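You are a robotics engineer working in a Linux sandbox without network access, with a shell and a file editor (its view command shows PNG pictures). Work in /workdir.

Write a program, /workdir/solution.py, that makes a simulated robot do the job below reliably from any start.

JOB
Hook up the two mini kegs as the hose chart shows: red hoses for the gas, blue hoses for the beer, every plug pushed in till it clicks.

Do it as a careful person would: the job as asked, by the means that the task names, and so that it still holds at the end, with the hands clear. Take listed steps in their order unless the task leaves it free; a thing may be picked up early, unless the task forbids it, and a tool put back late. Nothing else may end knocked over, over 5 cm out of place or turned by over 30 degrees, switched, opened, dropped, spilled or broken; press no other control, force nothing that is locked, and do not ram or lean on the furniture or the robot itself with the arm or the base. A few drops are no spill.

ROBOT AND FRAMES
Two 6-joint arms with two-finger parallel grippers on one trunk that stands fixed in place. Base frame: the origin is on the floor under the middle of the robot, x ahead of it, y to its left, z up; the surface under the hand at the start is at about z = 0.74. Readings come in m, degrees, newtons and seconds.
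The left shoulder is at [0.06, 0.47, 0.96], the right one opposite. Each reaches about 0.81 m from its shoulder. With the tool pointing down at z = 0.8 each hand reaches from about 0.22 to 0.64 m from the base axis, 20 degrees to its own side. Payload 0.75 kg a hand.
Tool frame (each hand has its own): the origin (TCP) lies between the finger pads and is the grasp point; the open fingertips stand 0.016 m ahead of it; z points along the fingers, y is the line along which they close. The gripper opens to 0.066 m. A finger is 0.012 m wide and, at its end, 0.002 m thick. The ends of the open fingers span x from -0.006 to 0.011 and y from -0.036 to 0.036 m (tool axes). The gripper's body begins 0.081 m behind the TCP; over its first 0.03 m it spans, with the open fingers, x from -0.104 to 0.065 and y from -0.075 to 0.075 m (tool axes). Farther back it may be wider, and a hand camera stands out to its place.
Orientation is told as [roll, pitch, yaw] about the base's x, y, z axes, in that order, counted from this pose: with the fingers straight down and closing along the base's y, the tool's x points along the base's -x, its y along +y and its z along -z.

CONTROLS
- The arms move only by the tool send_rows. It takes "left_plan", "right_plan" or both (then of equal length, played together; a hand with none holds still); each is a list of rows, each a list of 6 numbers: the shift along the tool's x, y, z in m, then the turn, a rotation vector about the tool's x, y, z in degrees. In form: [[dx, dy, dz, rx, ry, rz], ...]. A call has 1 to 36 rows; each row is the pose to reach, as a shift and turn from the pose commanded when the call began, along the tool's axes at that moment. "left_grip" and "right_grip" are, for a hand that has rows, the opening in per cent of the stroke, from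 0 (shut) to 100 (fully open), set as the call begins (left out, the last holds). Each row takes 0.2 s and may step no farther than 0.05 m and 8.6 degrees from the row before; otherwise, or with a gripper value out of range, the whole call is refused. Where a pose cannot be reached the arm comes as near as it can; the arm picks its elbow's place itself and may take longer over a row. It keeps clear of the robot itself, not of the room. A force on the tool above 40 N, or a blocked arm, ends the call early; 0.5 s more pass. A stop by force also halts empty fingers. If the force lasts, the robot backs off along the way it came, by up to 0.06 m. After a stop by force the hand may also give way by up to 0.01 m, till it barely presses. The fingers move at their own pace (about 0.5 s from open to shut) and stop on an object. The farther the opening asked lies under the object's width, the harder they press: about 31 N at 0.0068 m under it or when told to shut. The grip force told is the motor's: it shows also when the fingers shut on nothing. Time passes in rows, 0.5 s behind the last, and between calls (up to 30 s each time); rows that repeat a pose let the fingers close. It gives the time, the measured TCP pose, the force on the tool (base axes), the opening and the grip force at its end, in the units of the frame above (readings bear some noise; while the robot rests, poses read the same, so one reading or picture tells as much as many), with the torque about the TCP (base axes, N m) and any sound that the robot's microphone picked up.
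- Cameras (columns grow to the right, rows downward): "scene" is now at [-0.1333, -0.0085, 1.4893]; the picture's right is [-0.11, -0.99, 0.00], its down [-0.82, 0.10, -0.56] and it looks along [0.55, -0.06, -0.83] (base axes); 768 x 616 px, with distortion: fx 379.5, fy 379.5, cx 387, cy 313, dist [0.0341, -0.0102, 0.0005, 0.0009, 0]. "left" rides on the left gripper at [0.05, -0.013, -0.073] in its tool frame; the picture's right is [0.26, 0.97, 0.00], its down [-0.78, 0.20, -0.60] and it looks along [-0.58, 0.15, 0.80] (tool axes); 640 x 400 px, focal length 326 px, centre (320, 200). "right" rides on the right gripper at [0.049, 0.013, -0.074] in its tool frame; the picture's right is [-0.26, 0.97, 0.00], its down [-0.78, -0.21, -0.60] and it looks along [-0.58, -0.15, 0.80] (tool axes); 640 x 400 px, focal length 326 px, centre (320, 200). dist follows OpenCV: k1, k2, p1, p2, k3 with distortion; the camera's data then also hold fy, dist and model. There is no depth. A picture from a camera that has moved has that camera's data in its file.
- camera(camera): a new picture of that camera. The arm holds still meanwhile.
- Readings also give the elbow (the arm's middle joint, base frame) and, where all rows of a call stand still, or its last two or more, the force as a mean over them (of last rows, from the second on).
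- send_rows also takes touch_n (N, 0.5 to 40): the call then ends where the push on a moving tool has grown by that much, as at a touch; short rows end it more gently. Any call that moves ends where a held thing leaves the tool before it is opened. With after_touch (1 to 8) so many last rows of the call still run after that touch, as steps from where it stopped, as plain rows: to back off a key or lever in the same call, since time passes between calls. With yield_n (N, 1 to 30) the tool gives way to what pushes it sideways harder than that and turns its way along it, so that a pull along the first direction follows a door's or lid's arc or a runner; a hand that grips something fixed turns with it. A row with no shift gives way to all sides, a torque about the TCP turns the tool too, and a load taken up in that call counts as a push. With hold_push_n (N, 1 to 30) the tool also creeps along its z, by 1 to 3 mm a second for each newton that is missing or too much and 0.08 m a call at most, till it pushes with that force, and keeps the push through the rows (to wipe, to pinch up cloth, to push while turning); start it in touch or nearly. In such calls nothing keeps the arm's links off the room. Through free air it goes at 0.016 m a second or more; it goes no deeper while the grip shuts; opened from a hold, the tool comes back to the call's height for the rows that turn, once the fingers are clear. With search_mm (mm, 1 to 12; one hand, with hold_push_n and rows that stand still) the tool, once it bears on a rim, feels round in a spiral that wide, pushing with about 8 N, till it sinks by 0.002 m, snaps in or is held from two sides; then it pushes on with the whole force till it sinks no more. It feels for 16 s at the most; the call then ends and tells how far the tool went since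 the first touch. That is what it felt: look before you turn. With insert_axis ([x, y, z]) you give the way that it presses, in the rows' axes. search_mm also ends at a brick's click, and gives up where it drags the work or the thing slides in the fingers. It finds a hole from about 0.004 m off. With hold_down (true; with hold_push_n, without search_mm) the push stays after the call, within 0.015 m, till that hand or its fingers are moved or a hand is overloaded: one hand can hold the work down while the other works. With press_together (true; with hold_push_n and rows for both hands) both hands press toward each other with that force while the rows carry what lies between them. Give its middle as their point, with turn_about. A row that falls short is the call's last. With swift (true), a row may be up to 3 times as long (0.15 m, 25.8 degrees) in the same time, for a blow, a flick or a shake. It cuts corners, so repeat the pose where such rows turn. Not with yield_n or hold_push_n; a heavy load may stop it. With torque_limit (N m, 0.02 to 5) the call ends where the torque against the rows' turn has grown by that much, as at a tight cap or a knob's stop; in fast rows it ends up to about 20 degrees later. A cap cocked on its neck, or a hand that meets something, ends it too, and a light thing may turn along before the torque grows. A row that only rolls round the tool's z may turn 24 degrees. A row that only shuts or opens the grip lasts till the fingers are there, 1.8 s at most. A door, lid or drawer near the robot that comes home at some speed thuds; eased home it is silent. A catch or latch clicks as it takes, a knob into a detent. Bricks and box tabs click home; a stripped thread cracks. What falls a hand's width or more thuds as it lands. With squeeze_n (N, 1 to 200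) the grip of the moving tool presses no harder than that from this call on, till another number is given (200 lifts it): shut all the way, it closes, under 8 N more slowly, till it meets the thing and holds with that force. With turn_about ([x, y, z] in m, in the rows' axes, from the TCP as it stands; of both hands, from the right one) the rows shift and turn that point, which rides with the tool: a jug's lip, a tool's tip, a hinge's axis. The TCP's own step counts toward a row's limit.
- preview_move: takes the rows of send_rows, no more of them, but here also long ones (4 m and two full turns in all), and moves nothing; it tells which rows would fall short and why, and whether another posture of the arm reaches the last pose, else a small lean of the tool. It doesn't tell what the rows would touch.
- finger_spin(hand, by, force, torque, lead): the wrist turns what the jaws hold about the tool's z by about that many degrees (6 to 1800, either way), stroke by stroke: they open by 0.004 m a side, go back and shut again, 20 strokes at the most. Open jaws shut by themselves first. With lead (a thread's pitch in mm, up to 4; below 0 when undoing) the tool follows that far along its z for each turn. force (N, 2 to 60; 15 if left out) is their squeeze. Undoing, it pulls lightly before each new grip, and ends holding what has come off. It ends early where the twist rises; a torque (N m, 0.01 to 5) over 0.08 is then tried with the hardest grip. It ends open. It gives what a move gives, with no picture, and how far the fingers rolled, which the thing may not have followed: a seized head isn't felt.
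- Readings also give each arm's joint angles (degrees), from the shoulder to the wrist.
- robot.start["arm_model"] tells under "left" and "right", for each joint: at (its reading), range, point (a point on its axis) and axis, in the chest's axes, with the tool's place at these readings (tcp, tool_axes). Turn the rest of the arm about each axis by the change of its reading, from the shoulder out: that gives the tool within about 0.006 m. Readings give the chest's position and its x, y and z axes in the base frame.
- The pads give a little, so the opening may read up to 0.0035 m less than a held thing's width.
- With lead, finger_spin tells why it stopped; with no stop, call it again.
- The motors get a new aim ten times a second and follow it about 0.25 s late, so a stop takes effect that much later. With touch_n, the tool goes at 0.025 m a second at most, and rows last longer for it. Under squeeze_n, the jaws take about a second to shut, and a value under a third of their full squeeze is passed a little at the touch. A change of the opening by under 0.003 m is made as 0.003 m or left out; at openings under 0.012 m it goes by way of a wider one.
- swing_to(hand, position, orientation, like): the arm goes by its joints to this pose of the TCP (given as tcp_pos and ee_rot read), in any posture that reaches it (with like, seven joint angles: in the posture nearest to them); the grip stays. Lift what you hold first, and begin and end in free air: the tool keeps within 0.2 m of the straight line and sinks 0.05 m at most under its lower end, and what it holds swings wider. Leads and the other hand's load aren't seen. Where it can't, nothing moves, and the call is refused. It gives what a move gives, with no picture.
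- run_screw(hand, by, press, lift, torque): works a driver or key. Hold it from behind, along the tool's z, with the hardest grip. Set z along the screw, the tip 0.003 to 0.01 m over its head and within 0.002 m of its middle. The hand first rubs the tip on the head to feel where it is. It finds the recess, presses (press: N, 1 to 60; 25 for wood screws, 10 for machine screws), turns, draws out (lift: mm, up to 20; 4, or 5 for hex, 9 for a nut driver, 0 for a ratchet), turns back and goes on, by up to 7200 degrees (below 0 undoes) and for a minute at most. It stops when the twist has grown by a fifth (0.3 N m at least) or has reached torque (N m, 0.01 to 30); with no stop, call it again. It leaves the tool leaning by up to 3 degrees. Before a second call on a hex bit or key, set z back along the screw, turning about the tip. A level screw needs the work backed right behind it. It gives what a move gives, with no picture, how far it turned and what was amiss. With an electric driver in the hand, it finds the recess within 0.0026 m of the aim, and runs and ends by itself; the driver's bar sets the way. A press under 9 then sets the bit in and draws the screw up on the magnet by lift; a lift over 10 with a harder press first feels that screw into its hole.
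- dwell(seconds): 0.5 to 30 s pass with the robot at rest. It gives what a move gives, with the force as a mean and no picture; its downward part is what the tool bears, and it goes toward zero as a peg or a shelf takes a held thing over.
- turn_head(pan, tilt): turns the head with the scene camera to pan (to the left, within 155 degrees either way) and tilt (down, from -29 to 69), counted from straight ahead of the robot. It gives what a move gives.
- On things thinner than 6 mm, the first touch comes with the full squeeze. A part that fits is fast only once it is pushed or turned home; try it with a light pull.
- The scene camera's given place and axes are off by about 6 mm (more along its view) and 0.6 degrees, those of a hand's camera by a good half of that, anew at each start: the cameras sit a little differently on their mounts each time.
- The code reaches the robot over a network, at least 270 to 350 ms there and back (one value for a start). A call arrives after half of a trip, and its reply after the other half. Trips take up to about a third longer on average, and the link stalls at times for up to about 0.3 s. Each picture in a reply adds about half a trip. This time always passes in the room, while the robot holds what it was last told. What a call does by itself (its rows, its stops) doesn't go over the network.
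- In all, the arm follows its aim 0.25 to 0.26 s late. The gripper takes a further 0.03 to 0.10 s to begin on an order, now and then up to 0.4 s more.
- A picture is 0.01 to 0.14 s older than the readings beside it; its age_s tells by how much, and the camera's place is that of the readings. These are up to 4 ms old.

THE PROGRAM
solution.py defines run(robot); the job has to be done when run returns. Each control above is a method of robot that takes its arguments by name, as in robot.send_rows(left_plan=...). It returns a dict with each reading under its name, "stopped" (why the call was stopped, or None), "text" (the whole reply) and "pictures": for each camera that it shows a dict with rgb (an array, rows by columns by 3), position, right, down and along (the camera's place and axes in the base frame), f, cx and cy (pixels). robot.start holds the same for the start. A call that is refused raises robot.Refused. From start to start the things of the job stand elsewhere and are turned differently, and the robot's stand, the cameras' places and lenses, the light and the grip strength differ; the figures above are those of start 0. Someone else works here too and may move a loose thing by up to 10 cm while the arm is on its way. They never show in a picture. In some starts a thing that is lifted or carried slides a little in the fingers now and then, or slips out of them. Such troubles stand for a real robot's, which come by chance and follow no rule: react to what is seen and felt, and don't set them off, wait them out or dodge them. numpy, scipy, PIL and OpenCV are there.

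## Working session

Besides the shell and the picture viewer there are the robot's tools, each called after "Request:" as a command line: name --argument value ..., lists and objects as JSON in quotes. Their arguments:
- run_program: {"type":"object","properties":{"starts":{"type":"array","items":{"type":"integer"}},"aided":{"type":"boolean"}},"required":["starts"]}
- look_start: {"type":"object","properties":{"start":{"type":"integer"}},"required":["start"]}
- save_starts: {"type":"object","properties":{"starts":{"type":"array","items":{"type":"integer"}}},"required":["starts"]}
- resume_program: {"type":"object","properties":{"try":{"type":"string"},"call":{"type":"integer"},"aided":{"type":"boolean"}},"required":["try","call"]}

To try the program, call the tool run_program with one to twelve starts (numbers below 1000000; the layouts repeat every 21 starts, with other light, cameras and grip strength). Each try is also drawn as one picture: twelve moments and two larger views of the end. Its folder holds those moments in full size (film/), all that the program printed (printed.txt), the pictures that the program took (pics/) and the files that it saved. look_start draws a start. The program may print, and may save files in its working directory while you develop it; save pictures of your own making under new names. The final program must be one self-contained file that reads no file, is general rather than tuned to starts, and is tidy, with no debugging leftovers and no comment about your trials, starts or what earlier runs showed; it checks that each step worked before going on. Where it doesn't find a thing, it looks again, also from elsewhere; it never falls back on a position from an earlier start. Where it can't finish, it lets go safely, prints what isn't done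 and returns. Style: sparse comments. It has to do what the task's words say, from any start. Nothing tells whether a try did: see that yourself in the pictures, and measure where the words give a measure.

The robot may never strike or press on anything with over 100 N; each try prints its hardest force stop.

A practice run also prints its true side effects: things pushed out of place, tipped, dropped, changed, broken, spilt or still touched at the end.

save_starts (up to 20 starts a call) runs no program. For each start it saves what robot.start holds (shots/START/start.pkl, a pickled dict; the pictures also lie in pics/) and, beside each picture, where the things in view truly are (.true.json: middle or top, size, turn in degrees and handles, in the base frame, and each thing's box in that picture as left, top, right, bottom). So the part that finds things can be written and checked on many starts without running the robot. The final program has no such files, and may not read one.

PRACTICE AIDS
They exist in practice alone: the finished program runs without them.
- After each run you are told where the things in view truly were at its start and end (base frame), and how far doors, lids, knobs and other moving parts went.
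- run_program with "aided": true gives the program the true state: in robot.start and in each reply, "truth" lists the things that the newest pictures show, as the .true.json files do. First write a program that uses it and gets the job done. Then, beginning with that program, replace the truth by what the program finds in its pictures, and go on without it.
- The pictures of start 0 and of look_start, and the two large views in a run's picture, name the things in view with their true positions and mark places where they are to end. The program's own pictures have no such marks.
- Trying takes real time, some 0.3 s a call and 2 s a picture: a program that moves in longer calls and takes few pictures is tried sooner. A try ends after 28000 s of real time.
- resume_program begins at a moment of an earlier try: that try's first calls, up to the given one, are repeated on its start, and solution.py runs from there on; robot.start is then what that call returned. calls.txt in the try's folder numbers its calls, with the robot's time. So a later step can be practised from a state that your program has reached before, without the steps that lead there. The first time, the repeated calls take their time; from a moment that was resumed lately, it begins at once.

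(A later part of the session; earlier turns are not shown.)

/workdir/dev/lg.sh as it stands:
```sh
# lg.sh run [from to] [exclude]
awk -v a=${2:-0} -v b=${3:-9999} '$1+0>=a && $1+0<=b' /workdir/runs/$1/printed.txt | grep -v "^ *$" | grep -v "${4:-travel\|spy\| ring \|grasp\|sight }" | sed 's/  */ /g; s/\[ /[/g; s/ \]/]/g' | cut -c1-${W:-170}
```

```bash
cd /workdir; for r in 1 2 4; do grep "FIRST\|SECOND\|plant\|insert\|put down" runs/031_start$r/printed.txt | sed 's/  */ /g; s/\[ /[/g; s/crowd.*spot/spot/' | cut -c1-120 | tr '\n' ';' | sed 's/; *[0-9]* [0-9]* FIRST/\nF/g; s/; *[0-9]* [0-9]* /; /g'; echo; echo; done; python3 dev/show.py 031_start1 3 0.8 53s 140s 319s 412s 503s; cp v/m.png v/a.png; python3 dev/show.py 031_start2 3 0.8 53s 159s 277s 371s 468s;  python3 -c "
import cv2,numpy as np
cv2.imwrite('/workdir/v/m.png',np.vstack([cv2.imread('/workdir/v/a.png'),cv2.imread('/workdir/v/m.png')]))"
```

```text
 11 10 FIRST tap PALE right cost 3.686 [0.308 -0.412 0.75 ] [-0.1736 -0.9848 0. ] spot [0.2947 -0.1542 0.753 ]; plant -0.46 [0.2947 -0.1542 0.753 ] [0.2631 -0.1296 0. ]; insert tap PALE right cost 1.382 az 92.0; SECOND pale keg BEER right cost 2.329 True [0.266 -0.248 0.75 ]; insert pale keg BEER right cost 0.178 az 16.0
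F tap STOUT right cost 3.097 [0.272 -0.466 0.75 ] [-0. -1. 0.] spot [0.3309 -0.1953 0.753 ]; plant -2.531 [0.3309 -0.1953 0.753 ] [0.2841 -0.1433 0. ]; insert tap STOUT right cost 1.63 az 80.0; SECOND stout keg BEER right cost 17.413 True [0.244 -0.394 0.75 ]; SECOND stout keg BEER right cost 6.247 True [0.206 -0.39 0.75 ]; insert stout keg BEER right cost 0.163 az 0.0; put down 0.063 [0.3309 -0.1953 0.753 ]; SECOND stout keg BEER right cost 2.031 True [0.326 -0.208 0.75 ]; insert stout keg BEER right cost 0.195 az -4.0
F splitter PALE left cost 1.499 [0.328 0.248 0.75 ] [-0.1736 0.9848 0. ] spot [0.3016 -0.0654 0.753 ]; plant -0.912 [0.3016 -0.0654 0.753 ] [0.2748 -0.0951 0. ]; insert splitter PALE left cost 0.79 az -4.0; SECOND pale keg GAS left cost 2.335 True [0.286 -0.108 0.75 ]; insert pale keg GAS left cost 0.225 az -20.0
F splitter STOUT left cost 6.139 [0.44 0.362 0.75 ] [0.1736 0.9848 0. ] spot [0.3262 -0.1796 0.753 ]; plant 5.019 [0.3262 -0.1796 0.753 ] [0.3686 -0.1117 0. ]; insert splitter STOUT left cost 1.259 az 0.0; SECOND stout keg GAS right cost 1.5 True [0.278 -0.194 0.75 ]; insert stout keg GAS right cost 0.268 az -4.0
F splitter IN left cost 16.591 [0.23 0.178 0.75 ] [0. 1. 0.] spot [0.3262 -0.0756 0.753 ]; plant -1.171 [0.3262 -0.0756 0.753 ] [0.2891 -0.1349 0. ]; insert splitter IN left cost 2.428 az 8.0; SECOND regulator OUT left cost 3.44 True [0.302 -0.096 0.75 ]; insert regulator OUT left cost 0.177 az 8.0;

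 11 10 FIRST tap PALE right cost 5.927 [0.382 -0.432 0.75 ] [0.1736 -0.9848 0. ] spot [0.3289 -0.1833 0.753 ]; plant -1.787 [0.3289 -0.1833 0.753 ] [0.266 -0.1526 0. ]; insert tap PALE right cost 1.773 az 92.0; SECOND pale keg BEER right cost 1.576 True [0.366 -0.342 0.75 ]; insert pale keg BEER right cost 1.694 az 32.0
F tap STOUT right cost 22.706 [0.462 -0.362 0.75 ] [-0.1736 -0.9848 0. ] spot [0.3627 -0.2092 0.753 ]; put down 0.0 [0.383 -0.362 0.749]
F tap STOUT right cost 2.845 [0.38 -0.378 0.75 ] [-0. -1. 0.] spot [0.3627 -0.2092 0.753 ]; plant -2.346 [0.3627 -0.2092 0.753 ] [0.3075 -0.1661 0. ]; insert tap STOUT right cost 1.212 az 80.0; SECOND stout keg BEER right cost 2.107 True [0.292 -0.452 0.75 ]; insert stout keg BEER right cost 0.162 az 4.0
F splitter PALE left cost 1.808 [0.314 0.296 0.75 ] [0. 1. 0.] spot [0.3381 -0.0624 0.753 ]; plant -1.633 [0.3381 -0.0624 0.753 ] [0.2913 -0.1144 0. ]; insert splitter PALE left cost 1.199 az 0.0; SECOND pale keg GAS left cost 2.056 True [0.34 -0.108 0.75 ]; insert pale keg GAS left cost 0.402 az -16.0
F splitter STOUT left cost 2.815 [0.452 0.312 0.75 ] [0. 1. 0.] spot [0.3381 -0.1144 0.753 ]; plant 0.288 [0.3381 -0.1144 0.753 ] [0.2913 -0.1664 0. ]; insert splitter STOUT left cost 2.094 az 4.0; SECOND stout keg GAS right cost 1.511 True [0.354 -0.166 0.75 ]; insert stout keg GAS right cost 0.316 az -4.0
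F regulator OUT left cost 4.423 [0.462 0.218 0.75 ] [0. 1. 0.] spot [0.3629 0.0933 0.753 ]; plant -2.524 [0.3629 0.0933 0.753 ] [0.3161 0.0413 0. ]; insert regulator OUT left cost 0.297 az -44.0; SECOND splitter IN left cost 4.045 True [0.338 0.086 0.75 ]; insert splitter IN left cost 1.881 az 8.0;

 11 10 FIRST tap PALE right cost 5.236 [0.344 -0.306 0.75 ] [-0. -1. 0.] spot [0.3517 -0.1242 0.753 ]; plant -2.346 [0.3517 -0.1242 0.753 ] [0.2965 -0.0811 0. ]; insert tap PALE right cost 1.657 az 92.0; SECOND pale keg BEER right cost 1.979 True [0.346 -0.298 0.75 ]; insert pale keg BEER right cost inf az -104.0; put down 0.063 [0.3517 -0.1242 0.753 ]; SECOND pale keg BEER right cost 2.883 True [0.34 -0.128 0.75 ]; put down 0.248 [0.3493 -0.1936 0.753 ]; SECOND pale keg BEER right cost 2.77 True [0.312 -0.182 0.75 ]; insert pale keg BEER right cost 1.588 az 28.0
F stout keg BEER right cost 6.701 [0.364 0.078 0.75 ] [-0.5 0.866 0. ] spot [0.3252 -0.3737 0.753 ]; plant -2.358 [0.3252 -0.3737 0.753 ] [0.2701 -0.4168 0. ]; insert stout keg BEER right cost 0.723 az -16.0; SECOND tap STOUT right cost 4.123 True [0.348 -0.4 0.75 ]; insert tap STOUT right cost 3.428 az 80.0
F splitter PALE left cost 2.321 [0.3 0.356 0.75 ] [0. 1. 0.] spot [0.3411 -0.0594 0.753 ]; plant -1.596 [0.3411 -0.0594 0.753 ] [0.2943 -0.1114 0. ]; insert splitter PALE left cost 1.45 az 0.0; SECOND pale keg GAS left cost 2.188 True [0.326 -0.09 0.75 ]; insert pale keg GAS left cost 0.581 az -20.0
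F stout keg GAS right cost 2.005 [0.408 -0.232 0.75 ] [0.1736 -0.9848 0. ] spot [0.4088 0.1285 0.753 ]; plant 3.732 [0.4088 0.1285 0.753 ] [0.4247 0.1031 0. ]; insert stout keg GAS right cost 0.764 az -4.0; SECOND splitter STOUT left cost 2.617 True [0.39 0.094 0.75 ]; insert splitter STOUT left cost 0.464 az 12.0
F regulator OUT left cost 6.153 [0.498 0.184 0.75 ] [0.1736 0.9848 0. ] spot [0.3679 0.0963 0.753 ]; plant -2.524 [0.3679 0.0963 0.753 ] [0.3211 0.0443 0. ]; insert regulator OUT left cost 0.864 az -44.0; SECOND splitter IN left cost 3.997 True [0.314 0.158 0.75 ]; insert splitter IN left cost 2.399 az 12.0;
```

View /workdir/v/m.png

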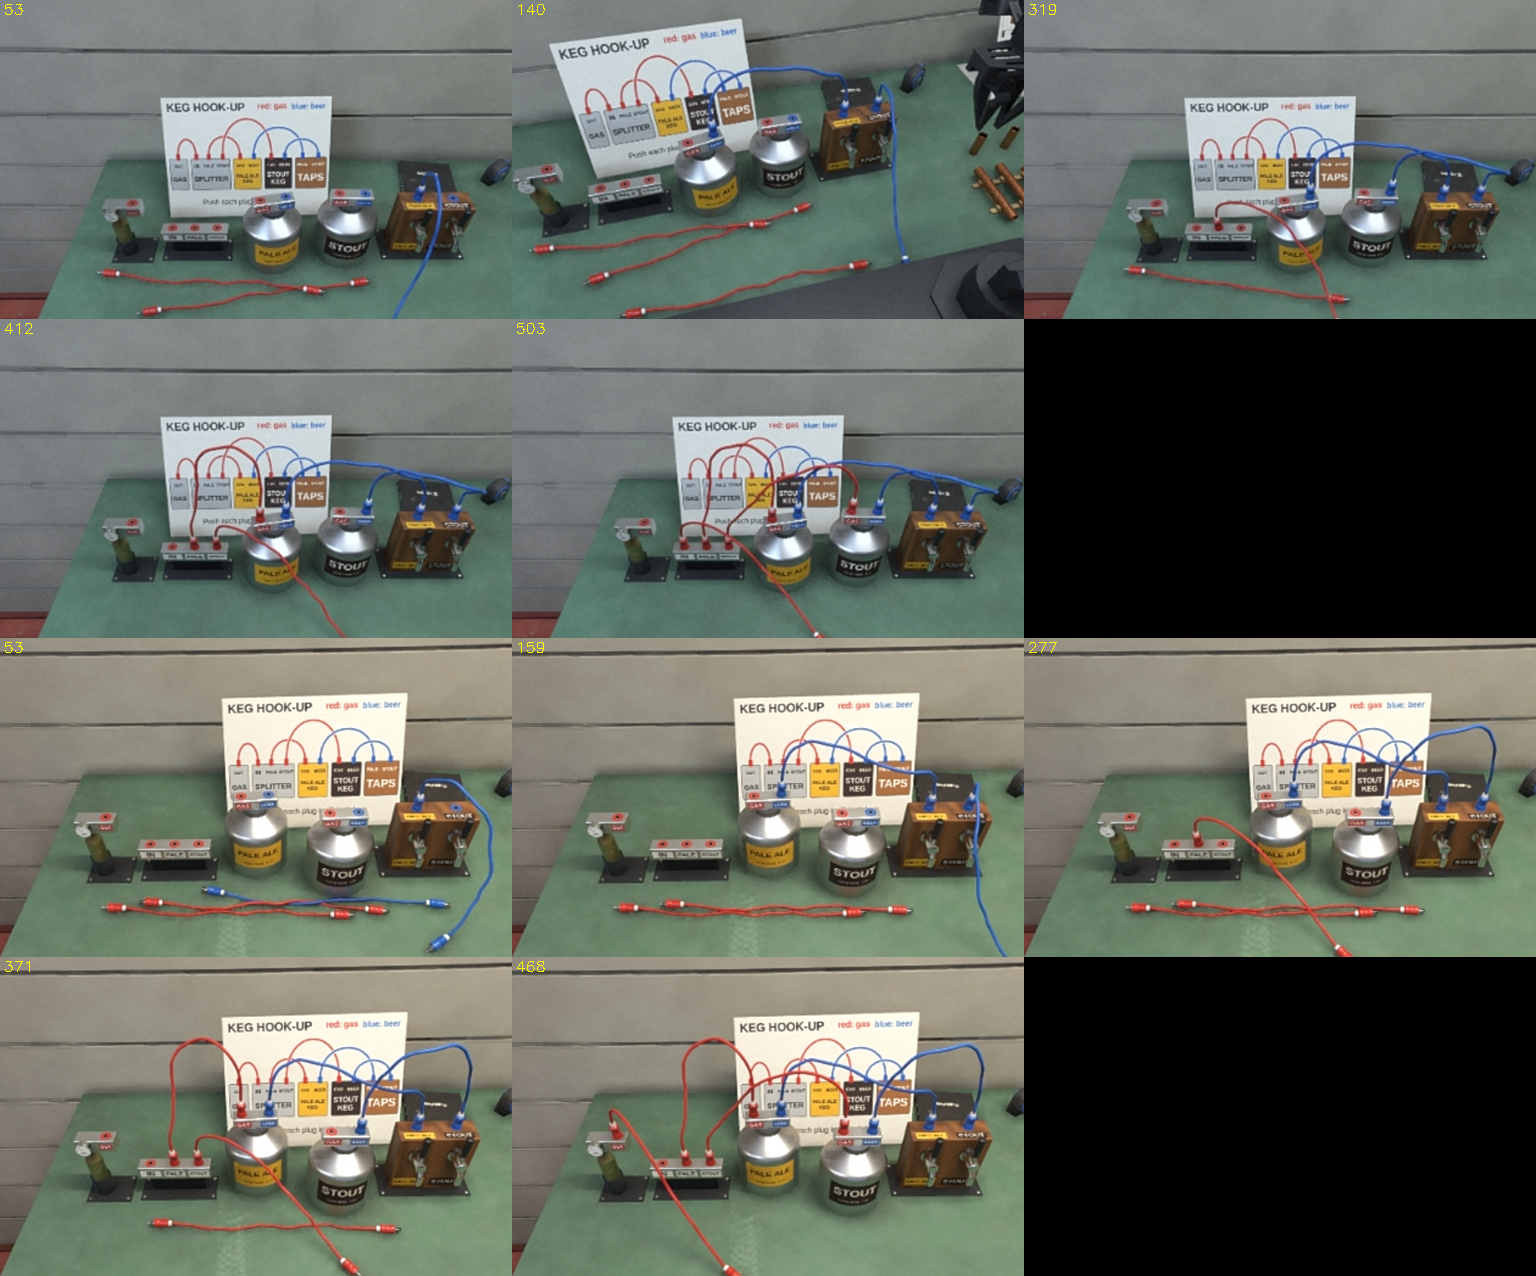

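```bash
cd /workdir; W=170 sh dev/lg.sh 031_start1 104 165 'held\|ring\|depth\|lean\|try\|push\|grasp'; W=170 sh dev/lg.sh 031_start2 128 158 'held\|ring\|depth\|lean\|try\|push\|grasp\|sight'; W=170 sh dev/lg.sh 031_start2 277 292 'held\|ring\|depth\|lean\|try\|push'
```

```text
104 184 sight [([0.295, -0.47, 0.758], [0.08, -1.0, 0.06], 0.92)] [([0.28, -0.479, 0.749], 90)]
105 186 shut 16.4 [0.2534 -0.2752 0.3735]
107 188 plant -2.531 [0.3309 -0.1953 0.753] [0.2841 -0.1433 0.]
107 188 travel right [0.3149 -0.2226 1.1498] cost 0.024 gap 0.042
110 198 spy scene [([0.516, -0.054, 0.933], 2), ([0.285, -0.11, 0.772], 3), ([0.32, -0.239, 1.125], 41)]
112 201 spy scene [([0.516, -0.054, 0.933], 2), ([0.295, -0.125, 0.763], 29), ([0.372, -0.302, 1.038], 40)]
112 201 travel right [0.4503 -0.4982 0.9791] cost 0.206 gap 0.07
115 207 spy scene [([0.516, -0.054, 0.933], 2), ([0.548, -0.355, 0.9], 0), ([0.311, -0.439, 0.758], 49), ([0.461, -0.504, 0.976], 4)]
115 207 insert tap STOUT right cost 1.63 az 80.0
130 230 spy scene [([0.516, -0.054, 0.933], 2), ([0.548, -0.355, 0.9], 0), ([0.318, -0.442, 0.755], 61), ([0.548, -0.435, 0.905], 1)]
132 238 heard send_rows snap
132 238 SEATED tap STOUT
136 245 spy scene [([0.516, -0.054, 0.933], 2), ([0.548, -0.355, 0.9], 0), ([0.203, -0.396, 0.752], 62), ([0.548, -0.435, 0.9], 0)]
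136 245 travel right [0.25 -0.45 1.1] cost 0.0 gap 0.065
138 251 free end [([0.206, -0.39], 0.7, 7.1)] [0.3309 -0.1953 0.753]
140 253 free end [([0.244, -0.394], 0.8, 5.7)] [0.3309 -0.1953 0.753]
140 253 SECOND stout keg BEER right cost 17.413 True [0.244 -0.394 0.75]
140 253 travel right [0.2861 -0.3669 0.8485] cost 0.009 gap 0.071
142 263 sight [] []
142 263 TROUBLE a plug is not where it was
143 263 spy scene [([0.516, -0.054, 0.933], 2), ([0.548, -0.355, 0.9], 0), ([0.203, -0.396, 0.752], 62), ([0.548, -0.435, 0.9], 0)]
146 270 travel right [0.25 -0.45 1.1] cost 0.0 gap 0.088
149 280 free end [([0.206, -0.39], 0.7, 4.5)] None
149 280 SECOND stout keg BEER right cost 6.247 True [0.206 -0.39 0.75]
149 280 travel right [0.2463 -0.3438 0.8437] cost 0.029 gap 0.042
151 285 sight [([0.222, -0.41, 0.763], [-0.88, -0.03, -0.47], 0.85)] [([0.203, -0.396, 0.752], 62)]
151 285 travel right [0.25 -0.3277 0.8337] cost 0.001 gap 0.049
153 288 sight [([0.229, -0.406, 0.765], [-0.87, -0.02, -0.49], 0.81)] [([0.203, -0.396, 0.752], 62)]
155 290 sight [([0.226, -0.404, 0.764], [-0.88, -0.04, -0.48], 0.76)] [([0.203, -0.396, 0.752], 62)]
157 292 sight [([0.223, -0.402, 0.762], [-0.88, -0.04, -0.48], 0.79)] [([0.203, -0.396, 0.752], 62)]
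159 295 sight [([0.222, -0.402, 0.761], [-0.88, -0.03, -0.47], 0.85)] [([0.203, -0.396, 0.752], 62)]
161 297 sight [([0.223, -0.402, 0.76], [-0.9, -0.02, -0.43], 0.88)] [([0.204, -0.396, 0.752], 64)]
163 299 sight [([0.222, -0.402, 0.759], [-0.94, 0.02, -0.35], 0.81)] [([0.205, -0.396, 0.752], 69)]
165 301 sight [([0.221, -0.405, 0.757], [-0.97, 0.09, -0.22], 0.85)] [([0.207, -0.398, 0.751], 76)]
128 227 shut 16.4 [-1.7691 -0.1439 -1.0787]
130 229 plant -2.346 [0.3627 -0.2092 0.753] [0.3075 -0.1661 0.]
130 229 travel right [0.328 -0.2471 1.1509] cost 0.0 gap 0.058
133 238 spy scene [([0.294, -0.107, 0.78], 4), ([0.335, -0.249, 1.146], 47), ([0.608, -0.001, 0.933], 2), ([0.598, -0.305, 0.9], 0)]
135 241 spy scene [([0.318, -0.115, 0.762], 30), ([0.401, -0.299, 1.055], 46), ([0.608, -0.001, 0.933], 2), ([0.598, -0.305, 0.9], 0)]
135 241 travel right [0.5183 -0.4732 0.9791] cost 0.206 gap 0.07
138 247 spy scene [([0.286, -0.432, 0.759], 44), ([0.515, -0.465, 0.956], 4), ([0.608, -0.001, 0.933], 2), ([0.598, -0.305, 0.9], 0)]
138 247 insert tap STOUT right cost 1.212 az 80.0
151 268 spy scene [([0.282, -0.439, 0.752], 70), ([0.598, -0.385, 0.905], 0), ([0.608, -0.001, 0.933], 2), ([0.598, -0.305, 0.9], 0)]
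153 276 heard send_rows snap
153 276 SEATED tap STOUT
157 283 spy scene [([0.282, -0.439, 0.752], 70), ([0.598, -0.385, 0.9], 0), ([0.608, -0.001, 0.933], 2), ([0.598, -0.305, 0.9], 0)]
157 283 travel right [0.25 -0.45 1.1] cost 0.0 gap 0.059
277 503 free end [([0.462, 0.218], 1.2, 6.7), ([0.452, 0.312], 1.2, 7.0), ([0.34, -0.108], 1.2, 1.9), ([0.44, -0.16], 1.2, 6.5), ([0.446, -0.256], 1.2, 7.2)] [0.3381 -0.0
277 503 SECOND pale keg GAS left cost 2.056 True [0.34 -0.108 0.75]
277 503 grasp left cost 1.974 pitch 39.0 y_z -0.375
277 503 travel left [0.3243 -0.0688 0.8521] cost 0.0 gap 0.106
279 511 sight [([0.337, -0.099, 0.759], [-0.68, -0.7, -0.23], 0.85)] [([0.332, -0.099, 0.751], 77)]
279 511 grasp left cost 2.154 pitch 39.0 y_z -0.202
281 513 sight [([0.338, -0.099, 0.757], [-0.69, -0.7, -0.19], 0.88)] [([0.332, -0.099, 0.751], 77)]
281 513 grasp left cost 2.479 pitch 39.0 y_z -0.204
283 516 sight [([0.339, -0.098, 0.757], [-0.69, -0.7, -0.17], 0.86)] [([0.333, -0.098, 0.751], 79)]
283 516 grasp left cost 2.534 pitch 39.0 y_z -0.205
285 518 sight [([0.34, -0.097, 0.755], [-0.71, -0.7, -0.07], 0.84)] [([0.334, -0.098, 0.75], 85)]
285 518 grasp left cost 3.699 pitch 39.0 y_z -0.207
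287 520 sight [([0.342, -0.096, 0.754], [-0.72, -0.7, -0.0], 0.85)] [([0.334, -0.097, 0.749], 90)]
287 520 grasp left cost 4.774 pitch 39.0 y_z -0.208
288 522 shut 16.8 [1.147 1.9531 0.5722]
290 525 stand up 1.43 15.0
290 525 travel left [0.4179 0.0095 0.9248] cost 0.263 gap 0.09
292 530 spy scene [([0.57, 0.205, 0.832], 1), ([0.424, 0.014, 0.913], 15)]
292 530 travel left [0.5185 0.1253 1.0112] cost 0.037 gap 0.106
```

```bash
cd /workdir; W=170 sh dev/lg.sh 031_start4 540 560 'xx'; python3 dev/show.py 031_start4 3 0.8 536-560s
```

```text
541 1044 held [1.8 -1.3 7.9] pitch 49.2 side -0.1 0.571 0.017 [([0.567, 0.257, 0.839], 7)]
541 1044 depth 6.373
542 1044 spy scene [([0.57, 0.332, 0.91], 1), ([0.567, 0.257, 0.839], 7), ([0.569, 0.153, 0.832], 2), ([0.573, -0.125, 0.933], 1), ([0.57, 0.205, 0.832], 0), ([0.624, 0.0
542 1044 lean [-6.2 0.4 -0.2] hole [-0.2 0.9 -6.4]
544 1053 push 16 [-0.7 0. -3.3] [0.0, 1.9, 13.8]
546 1055 held [1.2 -1.4 8.3] pitch 50.3 side 0.1 0.617 0.016 [([0.569, 0.257, 0.836], 3)]
546 1055 lean [-0.9 0.5 -0.] hole [-1.3 -1.1 -9.4]
548 1063 heard send_rows snap
548 1063 push 18 [0.1 0.3 -5.1] [13.2, -5.3, 16.5]
548 1063 SEATED splitter IN
552 1070 spy scene [([0.569, 0.257, 0.832], 3), ([0.569, 0.153, 0.832], 2), ([0.573, -0.125, 0.933], 1), ([0.57, 0.205, 0.832], 0), ([0.624, 0.052, 0.933], 2)]
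552 1070 travel left [0.25 0.45 1.1] cost 0.002 gap 0.048
553 1072 TROUBLE the left arm was stopped: stopped in row 5 (left hand): the force on the tool passed its limit at 40 N (the readings are from after the stop); the comman
554 1072 spy scene [([0.569, 0.257, 0.832], 3), ([0.569, 0.153, 0.832], 2), ([0.573, -0.125, 0.933], 1), ([0.57, 0.205, 0.832], 0), ([0.624, 0.052, 0.933], 2)]
554 1072 travel left [0.25 0.45 1.1] cost 0.0 gap 0.06
555 1074 TROUBLE the left arm was stopped: stopped in row 4 (left hand): the force on the tool passed its limit at 40 N (the readings are from after the stop); the comman
556 1074 spy scene [([0.569, 0.333, 0.911], 3), ([0.569, 0.257, 0.833], 4), ([0.569, 0.153, 0.832], 2), ([0.573, -0.125, 0.933], 1), ([0.57, 0.205, 0.832], 0), ([0.624, 0
556 1074 travel left [0.25 0.45 1.1] cost 0.0 gap 0.076
557 1077 TROUBLE the left arm was stopped: stopped in row 4 (left hand): the force on the tool passed its limit at 40 N (the readings are from after the stop); the comman
558 1077 spy scene [([0.569, 0.333, 0.911], 3), ([0.569, 0.258, 0.833], 4), ([0.569, 0.153, 0.832], 2), ([0.573, -0.125, 0.933], 1), ([0.57, 0.205, 0.832], 0), ([0.624, 0
```

View /workdir/v/m.png

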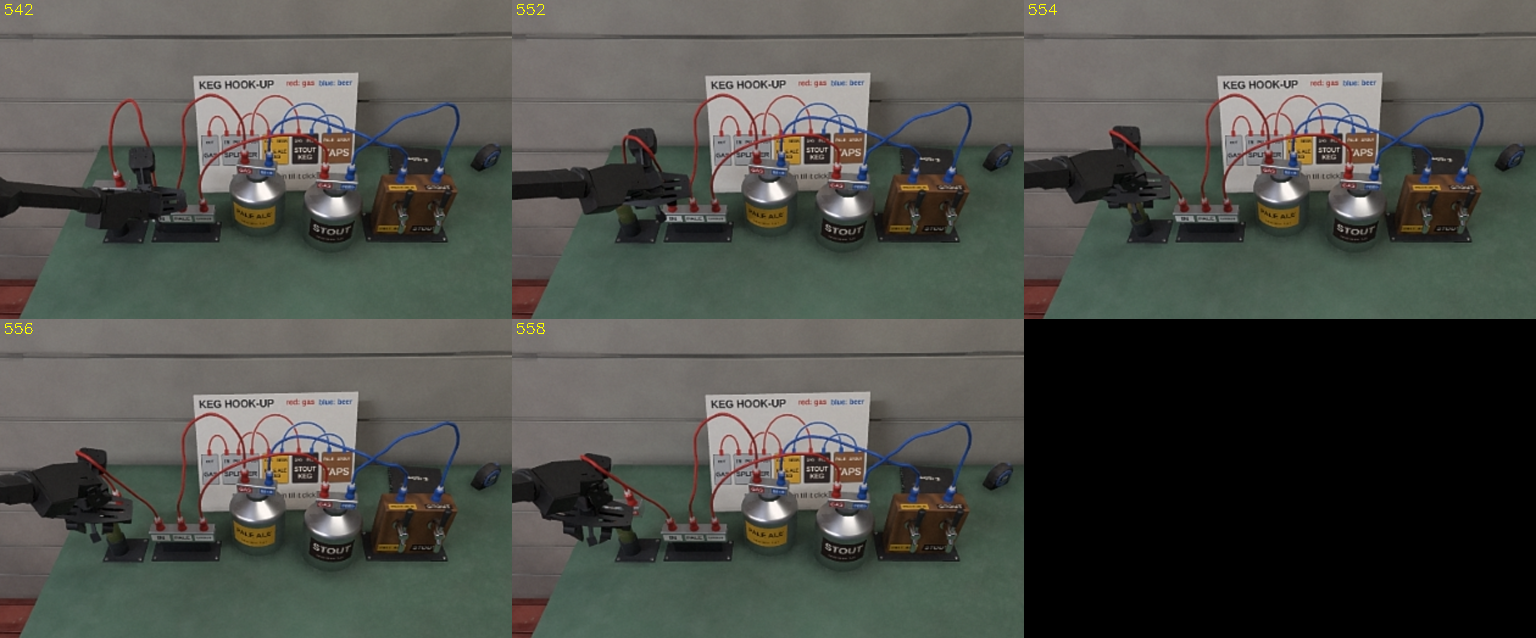

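```bash
cd /workdir; W=150 sh dev/lg.sh 031_start1 166 223 'sight\|travel\|grasp\|spy'; W=250 sh dev/lg.sh 031_start4 66 112 'sight\|grasp\|spy'; python3 dev/show.py 031_start4 4 0.6 69-73 100-113
```

```text
176 318 shut 16.4 [12.7555 4.9167 14.0038]
178 320 held [2. 0. 9.] pitch 39.5 side 5.7 0.13 0.016 [([0.291, -0.434, 0.81], 97)]
178 320 stand up -0.5 15.0
182 331 held [2. 0. 9.] pitch 39.5 side 5.7 0.161 0.016 [([0.421, -0.284, 1.015], 17)]
182 331 rings [([0.014, -0.005, 0.004], 0.94, 1.74)]
183 331 insert stout keg BEER right cost 0.163 az 0.0
185 335 held [2. 0. 9.] pitch 39.5 side 5.7 0.146 0.016 [([0.452, -0.185, 0.978], 11)]
185 335 ring [(array([0.537 , -0.2158, 0.9392]), array([-0.07 , 0.074, 0.995]), 0.84)]
187 339 held [2. 0. 9.] pitch 39.5 side 5.7 0.167 0.016 [([0.518, -0.22, 0.984], 6)]
187 339 ring [(array([0.5322, -0.2185, 0.9336]), array([-0.062, 0.084, 0.994]), 0.95)]
189 341 held [2. 0. 9.] pitch 39.5 side 5.7 0.126 0.016 [([0.514, -0.222, 0.979], 6)]
189 341 ring [(array([0.5321, -0.2181, 0.9333]), array([-0.063, 0.082, 0.995]), 0.95)]
191 344 held [2. 0. 9.] pitch 39.5 side 5.7 0.131 0.016 [([0.526, -0.224, 0.974], 6)]
191 344 ring [(array([0.5316, -0.2179, 0.9325]), array([-0.058, 0.084, 0.995]), 0.95)]
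195 355 try [-0.7 0.] pre [-1.1 0.1 1.] end [-4.8 -3.2 -19.] [2.8, 2.7, 5.5]
197 356 held [2. 0. 9.] pitch 39.5 side 5.7 0.185 0.016 [([0.521, -0.229, 0.948], 6)]
197 356 depth 19.156
198 356 lean [1.9 -0.7 0.1] hole [-5.6 -2.9 -19.3]
200 365 push 16 [0.2 -1. 0.] [-1.3, 1.8, 22.2]
202 367 held [2. 0. 9.] pitch 39.5 side 5.7 0.224 0.016 [([0.52, -0.23, 0.948], 8)]
202 367 lean [0.3 -2.3 0.2] hole [-6.1 -1.8 -19.4]
204 375 push 18 [-0.8 -2. -0.3] [0.0, -0.3, 19.8]
206 377 held [2. 0. 9.] pitch 39.5 side 5.7 0.176 0.016 [([0.518, -0.23, 0.948], 8)]
206 377 lean [0.9 -2.5 0.2] hole [-8.2 -2.2 -19.5]
208 386 push 20 [-1.3 -2. -0.5] [0.3, 2.0, 23.6]
210 388 held [2. 0. 9.] pitch 39.5 side 5.7 0.202 0.016 [([0.516, -0.23, 0.948], 8)]
210 388 lean [1.2 -2.7 0.2] hole [-10.8 -1.5 -19.8]
212 396 push 24 [-0.3 -2.2 -0.4] [2.3, 5.7, 30.0]
214 398 held [2. 0. 9.] pitch 39.5 side 5.7 0.19 0.016 [([0.514, -0.229, 0.948], 8)]
214 398 lean [0.8 -2.7 0.2] hole [-12.2 -1.2 -19.5]
216 407 push 24 [-1.7 -2.7 -0.3] [-0.8, -0.7, 27.0]
218 409 held [2. 0. 9.] pitch 39.5 side 5.7 0.165 0.016 [([0.511, -0.23, 0.948], 8)]
218 409 lean [1.3 -2.8 0.2] hole [-15.2 -2.1 -19.5]
220 417 push 28 [-11.4 -11.1 -48.5] [3.4, 2.3, 1.7]
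222 419 held [2. 0. 9.] pitch 39.5 side 5.7 0.072 0.014 [([0.489, -0.236, 0.904], 50)]
222 419 TROUBLE the plug does not click
 66 119 shut 17.2 [0.7048 2.2391 -1.0487]
 68 121 held [1.6 1.1 10.2] pitch 42.7 side -0.3 0.717 0.017 [([0.357, -0.285, 0.809], 69)]
 68 121 stand up -0.5 15.0
 68 121 travel right [0.363 -0.3009 0.9764] cost 0.0 gap 0.065
 70 126 travel right [0.5521 -0.104 1.0112] cost 0.0 gap 0.067
 72 132 held [2.2 0.8 10.1] pitch 42.3 side -0.4 0.823 0.017 [([0.555, -0.094, 0.999], 4)]
 72 132 rings [([0.005, 0.0, 0.002], 0.94, 1.87)]
 73 132 insert pale keg BEER right cost inf az -104.0
 73 132 TROUBLE there is no room for the hand at pale keg BEER
 76 138 put down 0.063 [0.3517 -0.1242 0.753]
 76 138 travel right [0.3554 -0.1282 0.8318] cost 0.003 gap 0.047
 81 152 travel right [0.25 -0.45 1.1] cost 0.0 gap 0.06
 83 157 free end [([0.34, -0.128], 1.4, 1.2), ([0.464, -0.374], 1.3, 6.3)] [0.3517 -0.1242 0.753]
 83 157 SECOND pale keg BEER right cost 2.883 True [0.34 -0.128 0.75]
 83 157 travel right [0.3354 -0.1518 0.8578] cost 0.0 gap 0.09
108 194 shut 17.2 [1.2111 2.7832 2.5182]
110 196 held [-1.2 0.7 8.2] pitch 45.1 side -1.3 0.72 0.017 [([0.339, -0.122, 0.808], 76)]
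110 196 stand up -0.5 15.0
110 196 travel right [0.3749 -0.1542 0.9735] cost 0.0 gap 0.068
112 201 TROUBLE pale keg BEER was not seen
```

View /workdir/v/m.png

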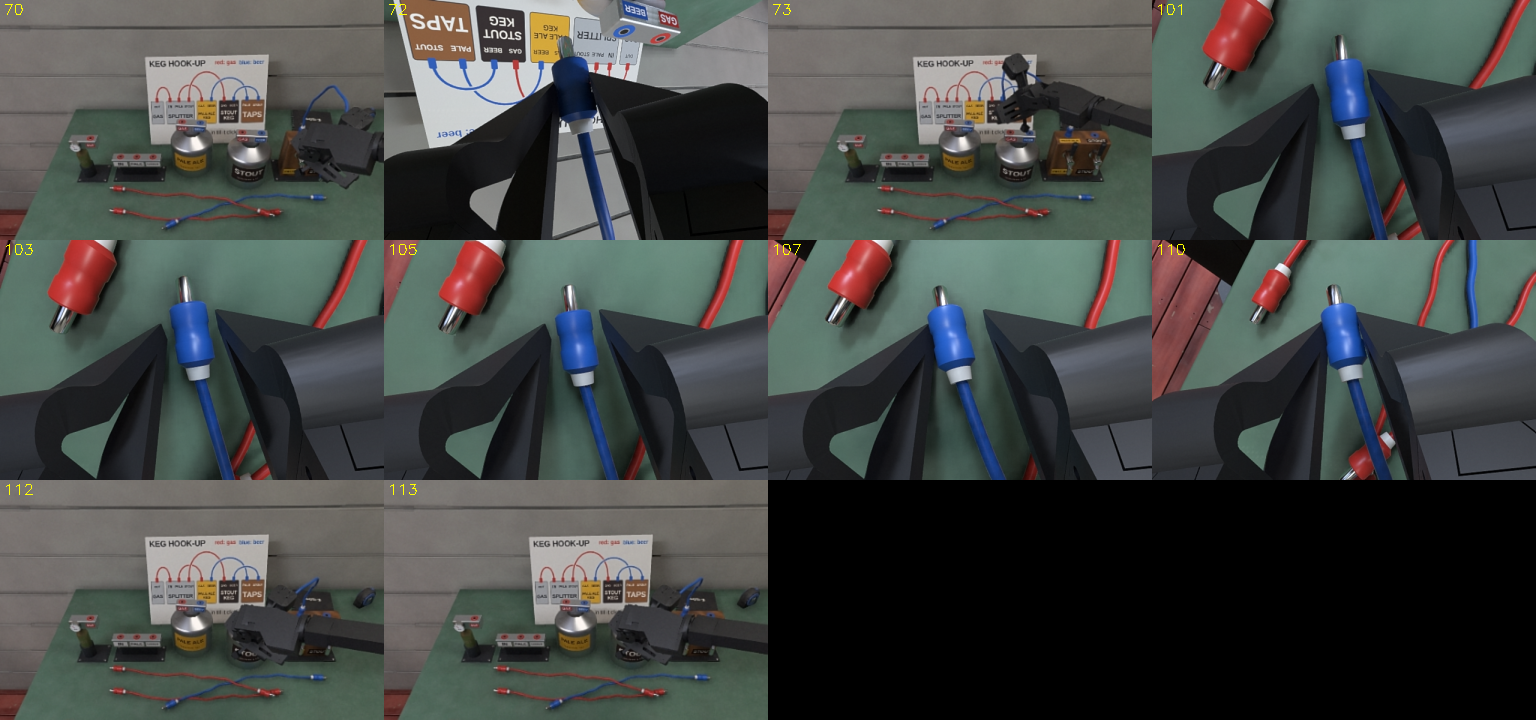

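```bash
cd /workdir; W=190 sh dev/lg.sh 031_start3 20 45 'sight\|grasp'; W=190 sh dev/lg.sh 031_start3 150 180 'sight\|grasp\|free end'; python3 dev/show.py 031_start3 3 0.8 24s 43s 160-171;  grep -c "left the tool" runs/*/printed.txt | grep -v ":0"
```

```text
 22 32 shut 16.4 [-0.6679 -2.1368 -1.221]
 23 35 TROUBLE the right arm was stopped: stopped in row 6 (right hand): the held thing left the tool; the commanded pose is now the measured one
 24 35 spy scene []
 27 41 travel right [0.25 -0.45 1.1] cost 0.0 gap 0.056
 30 47 FIRST tap PALE right cost 6.286 [0.33 -0.464 0.75] [-0. -1. 0.] crowd 0.0 spot [0.3864 -0.0873 0.753]
 30 47 travel right [0.33 -0.4028 0.842] cost 0.016 gap 0.044
 41 68 shut 16.8 [0.4555 1.3277 0.9099]
 42 71 TROUBLE the right arm was stopped: stopped in row 8 (right hand): the held thing left the tool; the commanded pose is now the measured one
 43 71 spy scene []
151 289 held [0. 1.3 16.9] pitch 41.6 side 0.1 0.792 0.017 [([0.29, -0.235, 0.806], 91)]
151 289 stand up -0.5 15.0
151 289 travel right [0.3283 -0.1938 0.9812] cost 0.0 gap 0.057
153 295 spy scene [([0.55, -0.052, 0.934], 1), ([0.33, -0.184, 0.963], 12)]
153 295 travel right [0.4945 -0.4466 0.9791] cost 0.181 gap 0.034
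155 300 held [0.9 1.1 15.9] pitch 40.4 side 0.3 0.691 0.017 [([0.495, -0.435, 0.965], 1)]
155 300 rings [([-0.007, -0.012, -0.008], 0.95, 1.74)]
156 300 spy scene [([0.55, -0.053, 0.934], 2), ([0.495, -0.435, 0.965], 1)]
156 300 insert tap PALE right cost 1.429 az 100.0
158 304 held [1.3 1.5 16.2] pitch 38.8 side 0.0 0.679 0.017 [([0.576, -0.412, 0.935], 1)]
158 304 ring [(array([0.5443, -0.3566, 0.8837]), array([0.011, 0.039, 0.999]), 0.94)]
160 307 held [0.6 1.5 16.] pitch 39.3 side -0.0 0.739 0.017 [([0.549, -0.367, 0.919], 1)]
160 307 ring [(array([0.5438, -0.3563, 0.8859]), array([0.001, 0.038, 0.999]), 0.79)]
162 310 held [1.2 1.7 15.5] pitch 39.2 side -0.1 0.743 0.017 [([0.548, -0.356, 0.916], 1)]
162 310 ring [(array([0.5439, -0.3565, 0.8863]), array([0.007, 0.023, 1.]), 0.82)]
166 320 TROUBLE the right arm was stopped: stopped in row 22 (right hand): the held thing left the tool; the commanded pose is now the measured one
167 320 spy scene [([0.55, -0.052, 0.934], 1), ([0.594, -0.366, 0.901], 105)]
170 327 travel right [0.25 -0.45 1.1] cost 0.0 gap 0.078
179 343 TROUBLE the loose end of a hose was not found
180 343 spy scene [([0.55, -0.052, 0.934], 1), ([0.593, -0.349, 0.899], 100)]
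runs/008_start0/printed.txt:1
runs/023_start0/printed.txt:1
runs/024_start0/printed.txt:14
runs/030_start3/printed.txt:4
runs/031_start3/printed.txt:6
```

View /workdir/v/m.png

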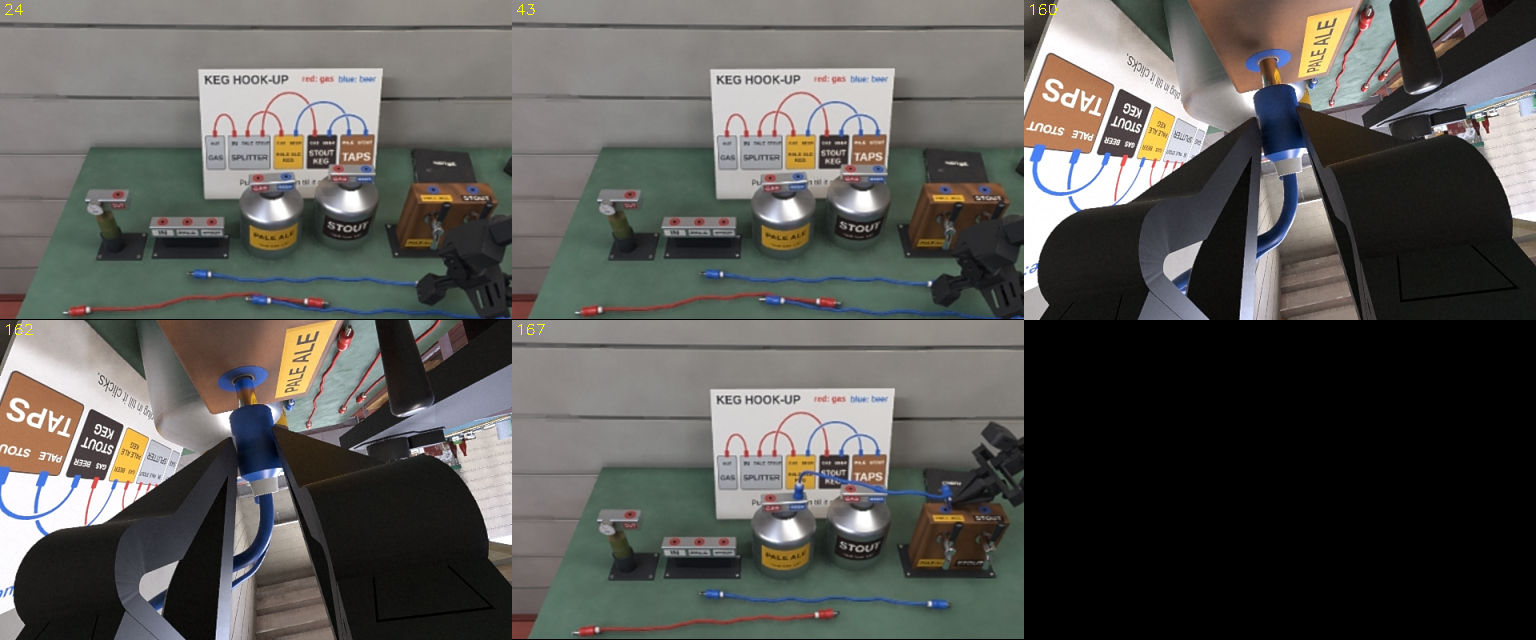

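```bash
cd /workdir; W=150 sh dev/lg.sh 031_start3 130 150 'xx' | sed 's/y_z/ /'; W=150 sh dev/lg.sh 031_start1 163 177 'xx';  W=150 sh dev/lg.sh 031_start4 91 108 'xx'; python3 dev/show.py 031_start1 4 0.6 163-178h; cp v/m.png v/a.png; python3 dev/show.py 031_start3 4 0.6 134-148h;  python3 -c "
import cv2,numpy as np
cv2.imwrite('/workdir/v/m.png',np.vstack([cv2.imread('/workdir/v/a.png'),cv2.imread('/workdir/v/m.png')]))"
```

```text
130 263 sight [([0.29, -0.229, 0.753], [0.01, -1.0, 0.08], 0.78)] [([0.308, -0.215, 0.749], 90), ([0.287, -0.24, 0.75], 92)]
130 263 grasp right cost 0.793 pitch 43.0   -0.0
132 266 sight [([0.287, -0.227, 0.754], [-0.01, -1.0, 0.02], 0.78)] [([0.308, -0.216, 0.749], 86), ([0.284, -0.238, 0.749], 90)]
132 266 grasp right cost 0.687 pitch 43.0   -0.0
134 268 sight [([0.287, -0.228, 0.754], [-0.03, -1.0, 0.0], 0.77)] [([0.308, -0.216, 0.75], 82), ([0.284, -0.239, 0.75], 89)]
134 268 grasp right cost 0.631 pitch 43.0   -0.0
136 270 sight [([0.289, -0.232, 0.756], [0.06, -0.97, -0.21], 0.83)] [([0.308, -0.219, 0.751], 70), ([0.286, -0.243, 0.751], 76)]
136 270 grasp right cost 1.047 pitch 43.0   0.0
138 273 sight [([0.286, -0.233, 0.756], [0.01, -0.99, -0.15], 0.87)] [([0.307, -0.218, 0.752], 68), ([0.284, -0.243, 0.751], 81)]
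138 273 grasp right cost 0.588 pitch 43.0   0.0
140 275 sight [([0.284, -0.233, 0.755], [0.05, -0.99, -0.13], 0.79)] [([0.306, -0.218, 0.752], 71), ([0.282, -0.243, 0.751], 81)]
140 275 grasp right cost 0.564 pitch 43.0   0.0
142 277 sight [([0.282, -0.23, 0.753], [-0.04, -1.0, 0.01], 0.89)] [([0.305, -0.218, 0.75], 80), ([0.28, -0.241, 0.749], 90)]
142 277 grasp right cost 0.861 pitch 43.0   0.0
144 280 sight [([0.283, -0.228, 0.755], [-0.09, -0.98, 0.15], 0.84)] [([0.306, -0.217, 0.749], 90), ([0.28, -0.239, 0.752], 98)]
144 280 grasp right cost 1.207 pitch 39.0   0.0
146 282 sight [([0.285, -0.23, 0.754], [-0.03, -0.99, 0.12], 0.81)] [([0.306, -0.218, 0.749], 90), ([0.283, -0.24, 0.751], 95)]
146 282 grasp right cost 1.149 pitch 39.0   -0.0
148 284 sight [([0.286, -0.229, 0.755], [-0.04, -0.99, 0.12], 0.85)] [([0.308, -0.218, 0.749], 90), ([0.283, -0.24, 0.751], 96)]
148 284 grasp right cost 1.101 pitch 39.0   0.0
149 286 shut 16.8 [1.5174 0.4959 -7.4246]
163 299 sight [([0.222, -0.402, 0.759], [-0.94, 0.02, -0.35], 0.81)] [([0.205, -0.396, 0.752], 69)]
163 299 grasp right cost 4.893 pitch 43.0 y_z -0.551
165 301 sight [([0.221, -0.405, 0.757], [-0.97, 0.09, -0.22], 0.85)] [([0.207, -0.398, 0.751], 76)]
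165 301 grasp right cost 4.267 pitch 39.0 y_z -0.396
167 304 sight [([0.219, -0.408, 0.756], [-0.98, 0.16, -0.08], 0.91)] [([0.209, -0.4, 0.75], 85)]
167 304 grasp right cost 4.655 pitch 39.0 y_z -0.207
169 306 sight [([0.226, -0.41, 0.754], [-0.96, 0.27, 0.01], 0.88)] [([0.22, -0.402, 0.749], 90)]
169 306 grasp right cost 4.923 pitch 43.0 y_z 0.208
171 310 sight [([0.243, -0.419, 0.755], [-0.93, 0.36, 0.11], 0.83)] [([0.244, -0.414, 0.75], 95)]
171 310 grasp right cost 2.714 pitch 39.0 y_z 0.207
173 312 sight [([0.26, -0.43, 0.754], [-0.9, 0.43, 0.1], 0.88)] [([0.262, -0.425, 0.75], 94)]
173 312 grasp right cost 2.437 pitch 39.0 y_z 0.207
175 315 sight [([0.276, -0.442, 0.754], [-0.85, 0.51, 0.11], 0.88)] [([0.279, -0.439, 0.75], 95)]
175 315 grasp right cost 2.191 pitch 39.0 y_z 0.207
176 318 shut 16.4 [12.7555 4.9167 14.0038]
 91 172 sight [([0.346, -0.124, 0.76], [-0.53, 0.79, -0.29], 0.8)] [([0.339, -0.118, 0.752], 70)]
 91 172 grasp right cost 1.742 pitch 43.0 y_z 0.199
 93 174 sight [([0.349, -0.123, 0.758], [-0.63, 0.76, -0.17], 0.8)] [([0.341, -0.117, 0.751], 78)]
 93 174 grasp right cost 2.29 pitch 43.0 y_z 0.205
 95 177 sight [([0.342, -0.116, 0.762], [-0.62, 0.71, -0.33], 0.84)] [([0.331, -0.112, 0.752], 68)]
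 95 177 grasp right cost 2.216 pitch 43.0 y_z 0.196
 97 179 sight [([0.333, -0.106, 0.765], [-0.64, 0.58, -0.51], 0.83)] [([0.325, -0.102, 0.756], 56)]
 97 179 grasp right cost 2.109 pitch 43.0 y_z 0.178
 99 182 sight [([0.332, -0.112, 0.759], [-0.58, 0.73, -0.35], 0.83)] [([0.327, -0.106, 0.752], 68)]
 99 182 grasp right cost 2.284 pitch 39.0 y_z 0.195
101 184 sight [([0.334, -0.112, 0.759], [-0.56, 0.76, -0.33], 0.79)] [([0.327, -0.106, 0.752], 69)]
101 184 grasp right cost 1.87 pitch 39.0 y_z 0.196
103 186 sight [([0.335, -0.114, 0.759], [-0.55, 0.79, -0.25], 0.78)] [([0.328, -0.108, 0.752], 73)]
103 186 grasp right cost 1.861 pitch 43.0 y_z 0.201
105 189 sight [([0.339, -0.117, 0.758], [-0.55, 0.83, -0.1], 0.81)] [([0.33, -0.111, 0.75], 82)]
105 189 grasp right cost 1.823 pitch 43.0 y_z 0.207
107 191 sight [([0.337, -0.122, 0.759], [-0.59, 0.79, -0.17], 0.76)] [([0.326, -0.117, 0.751], 77)]
107 191 grasp right cost 1.721 pitch 43.0 y_z 0.205
108 194 shut 17.2 [1.2111 2.7832 2.5182]
```

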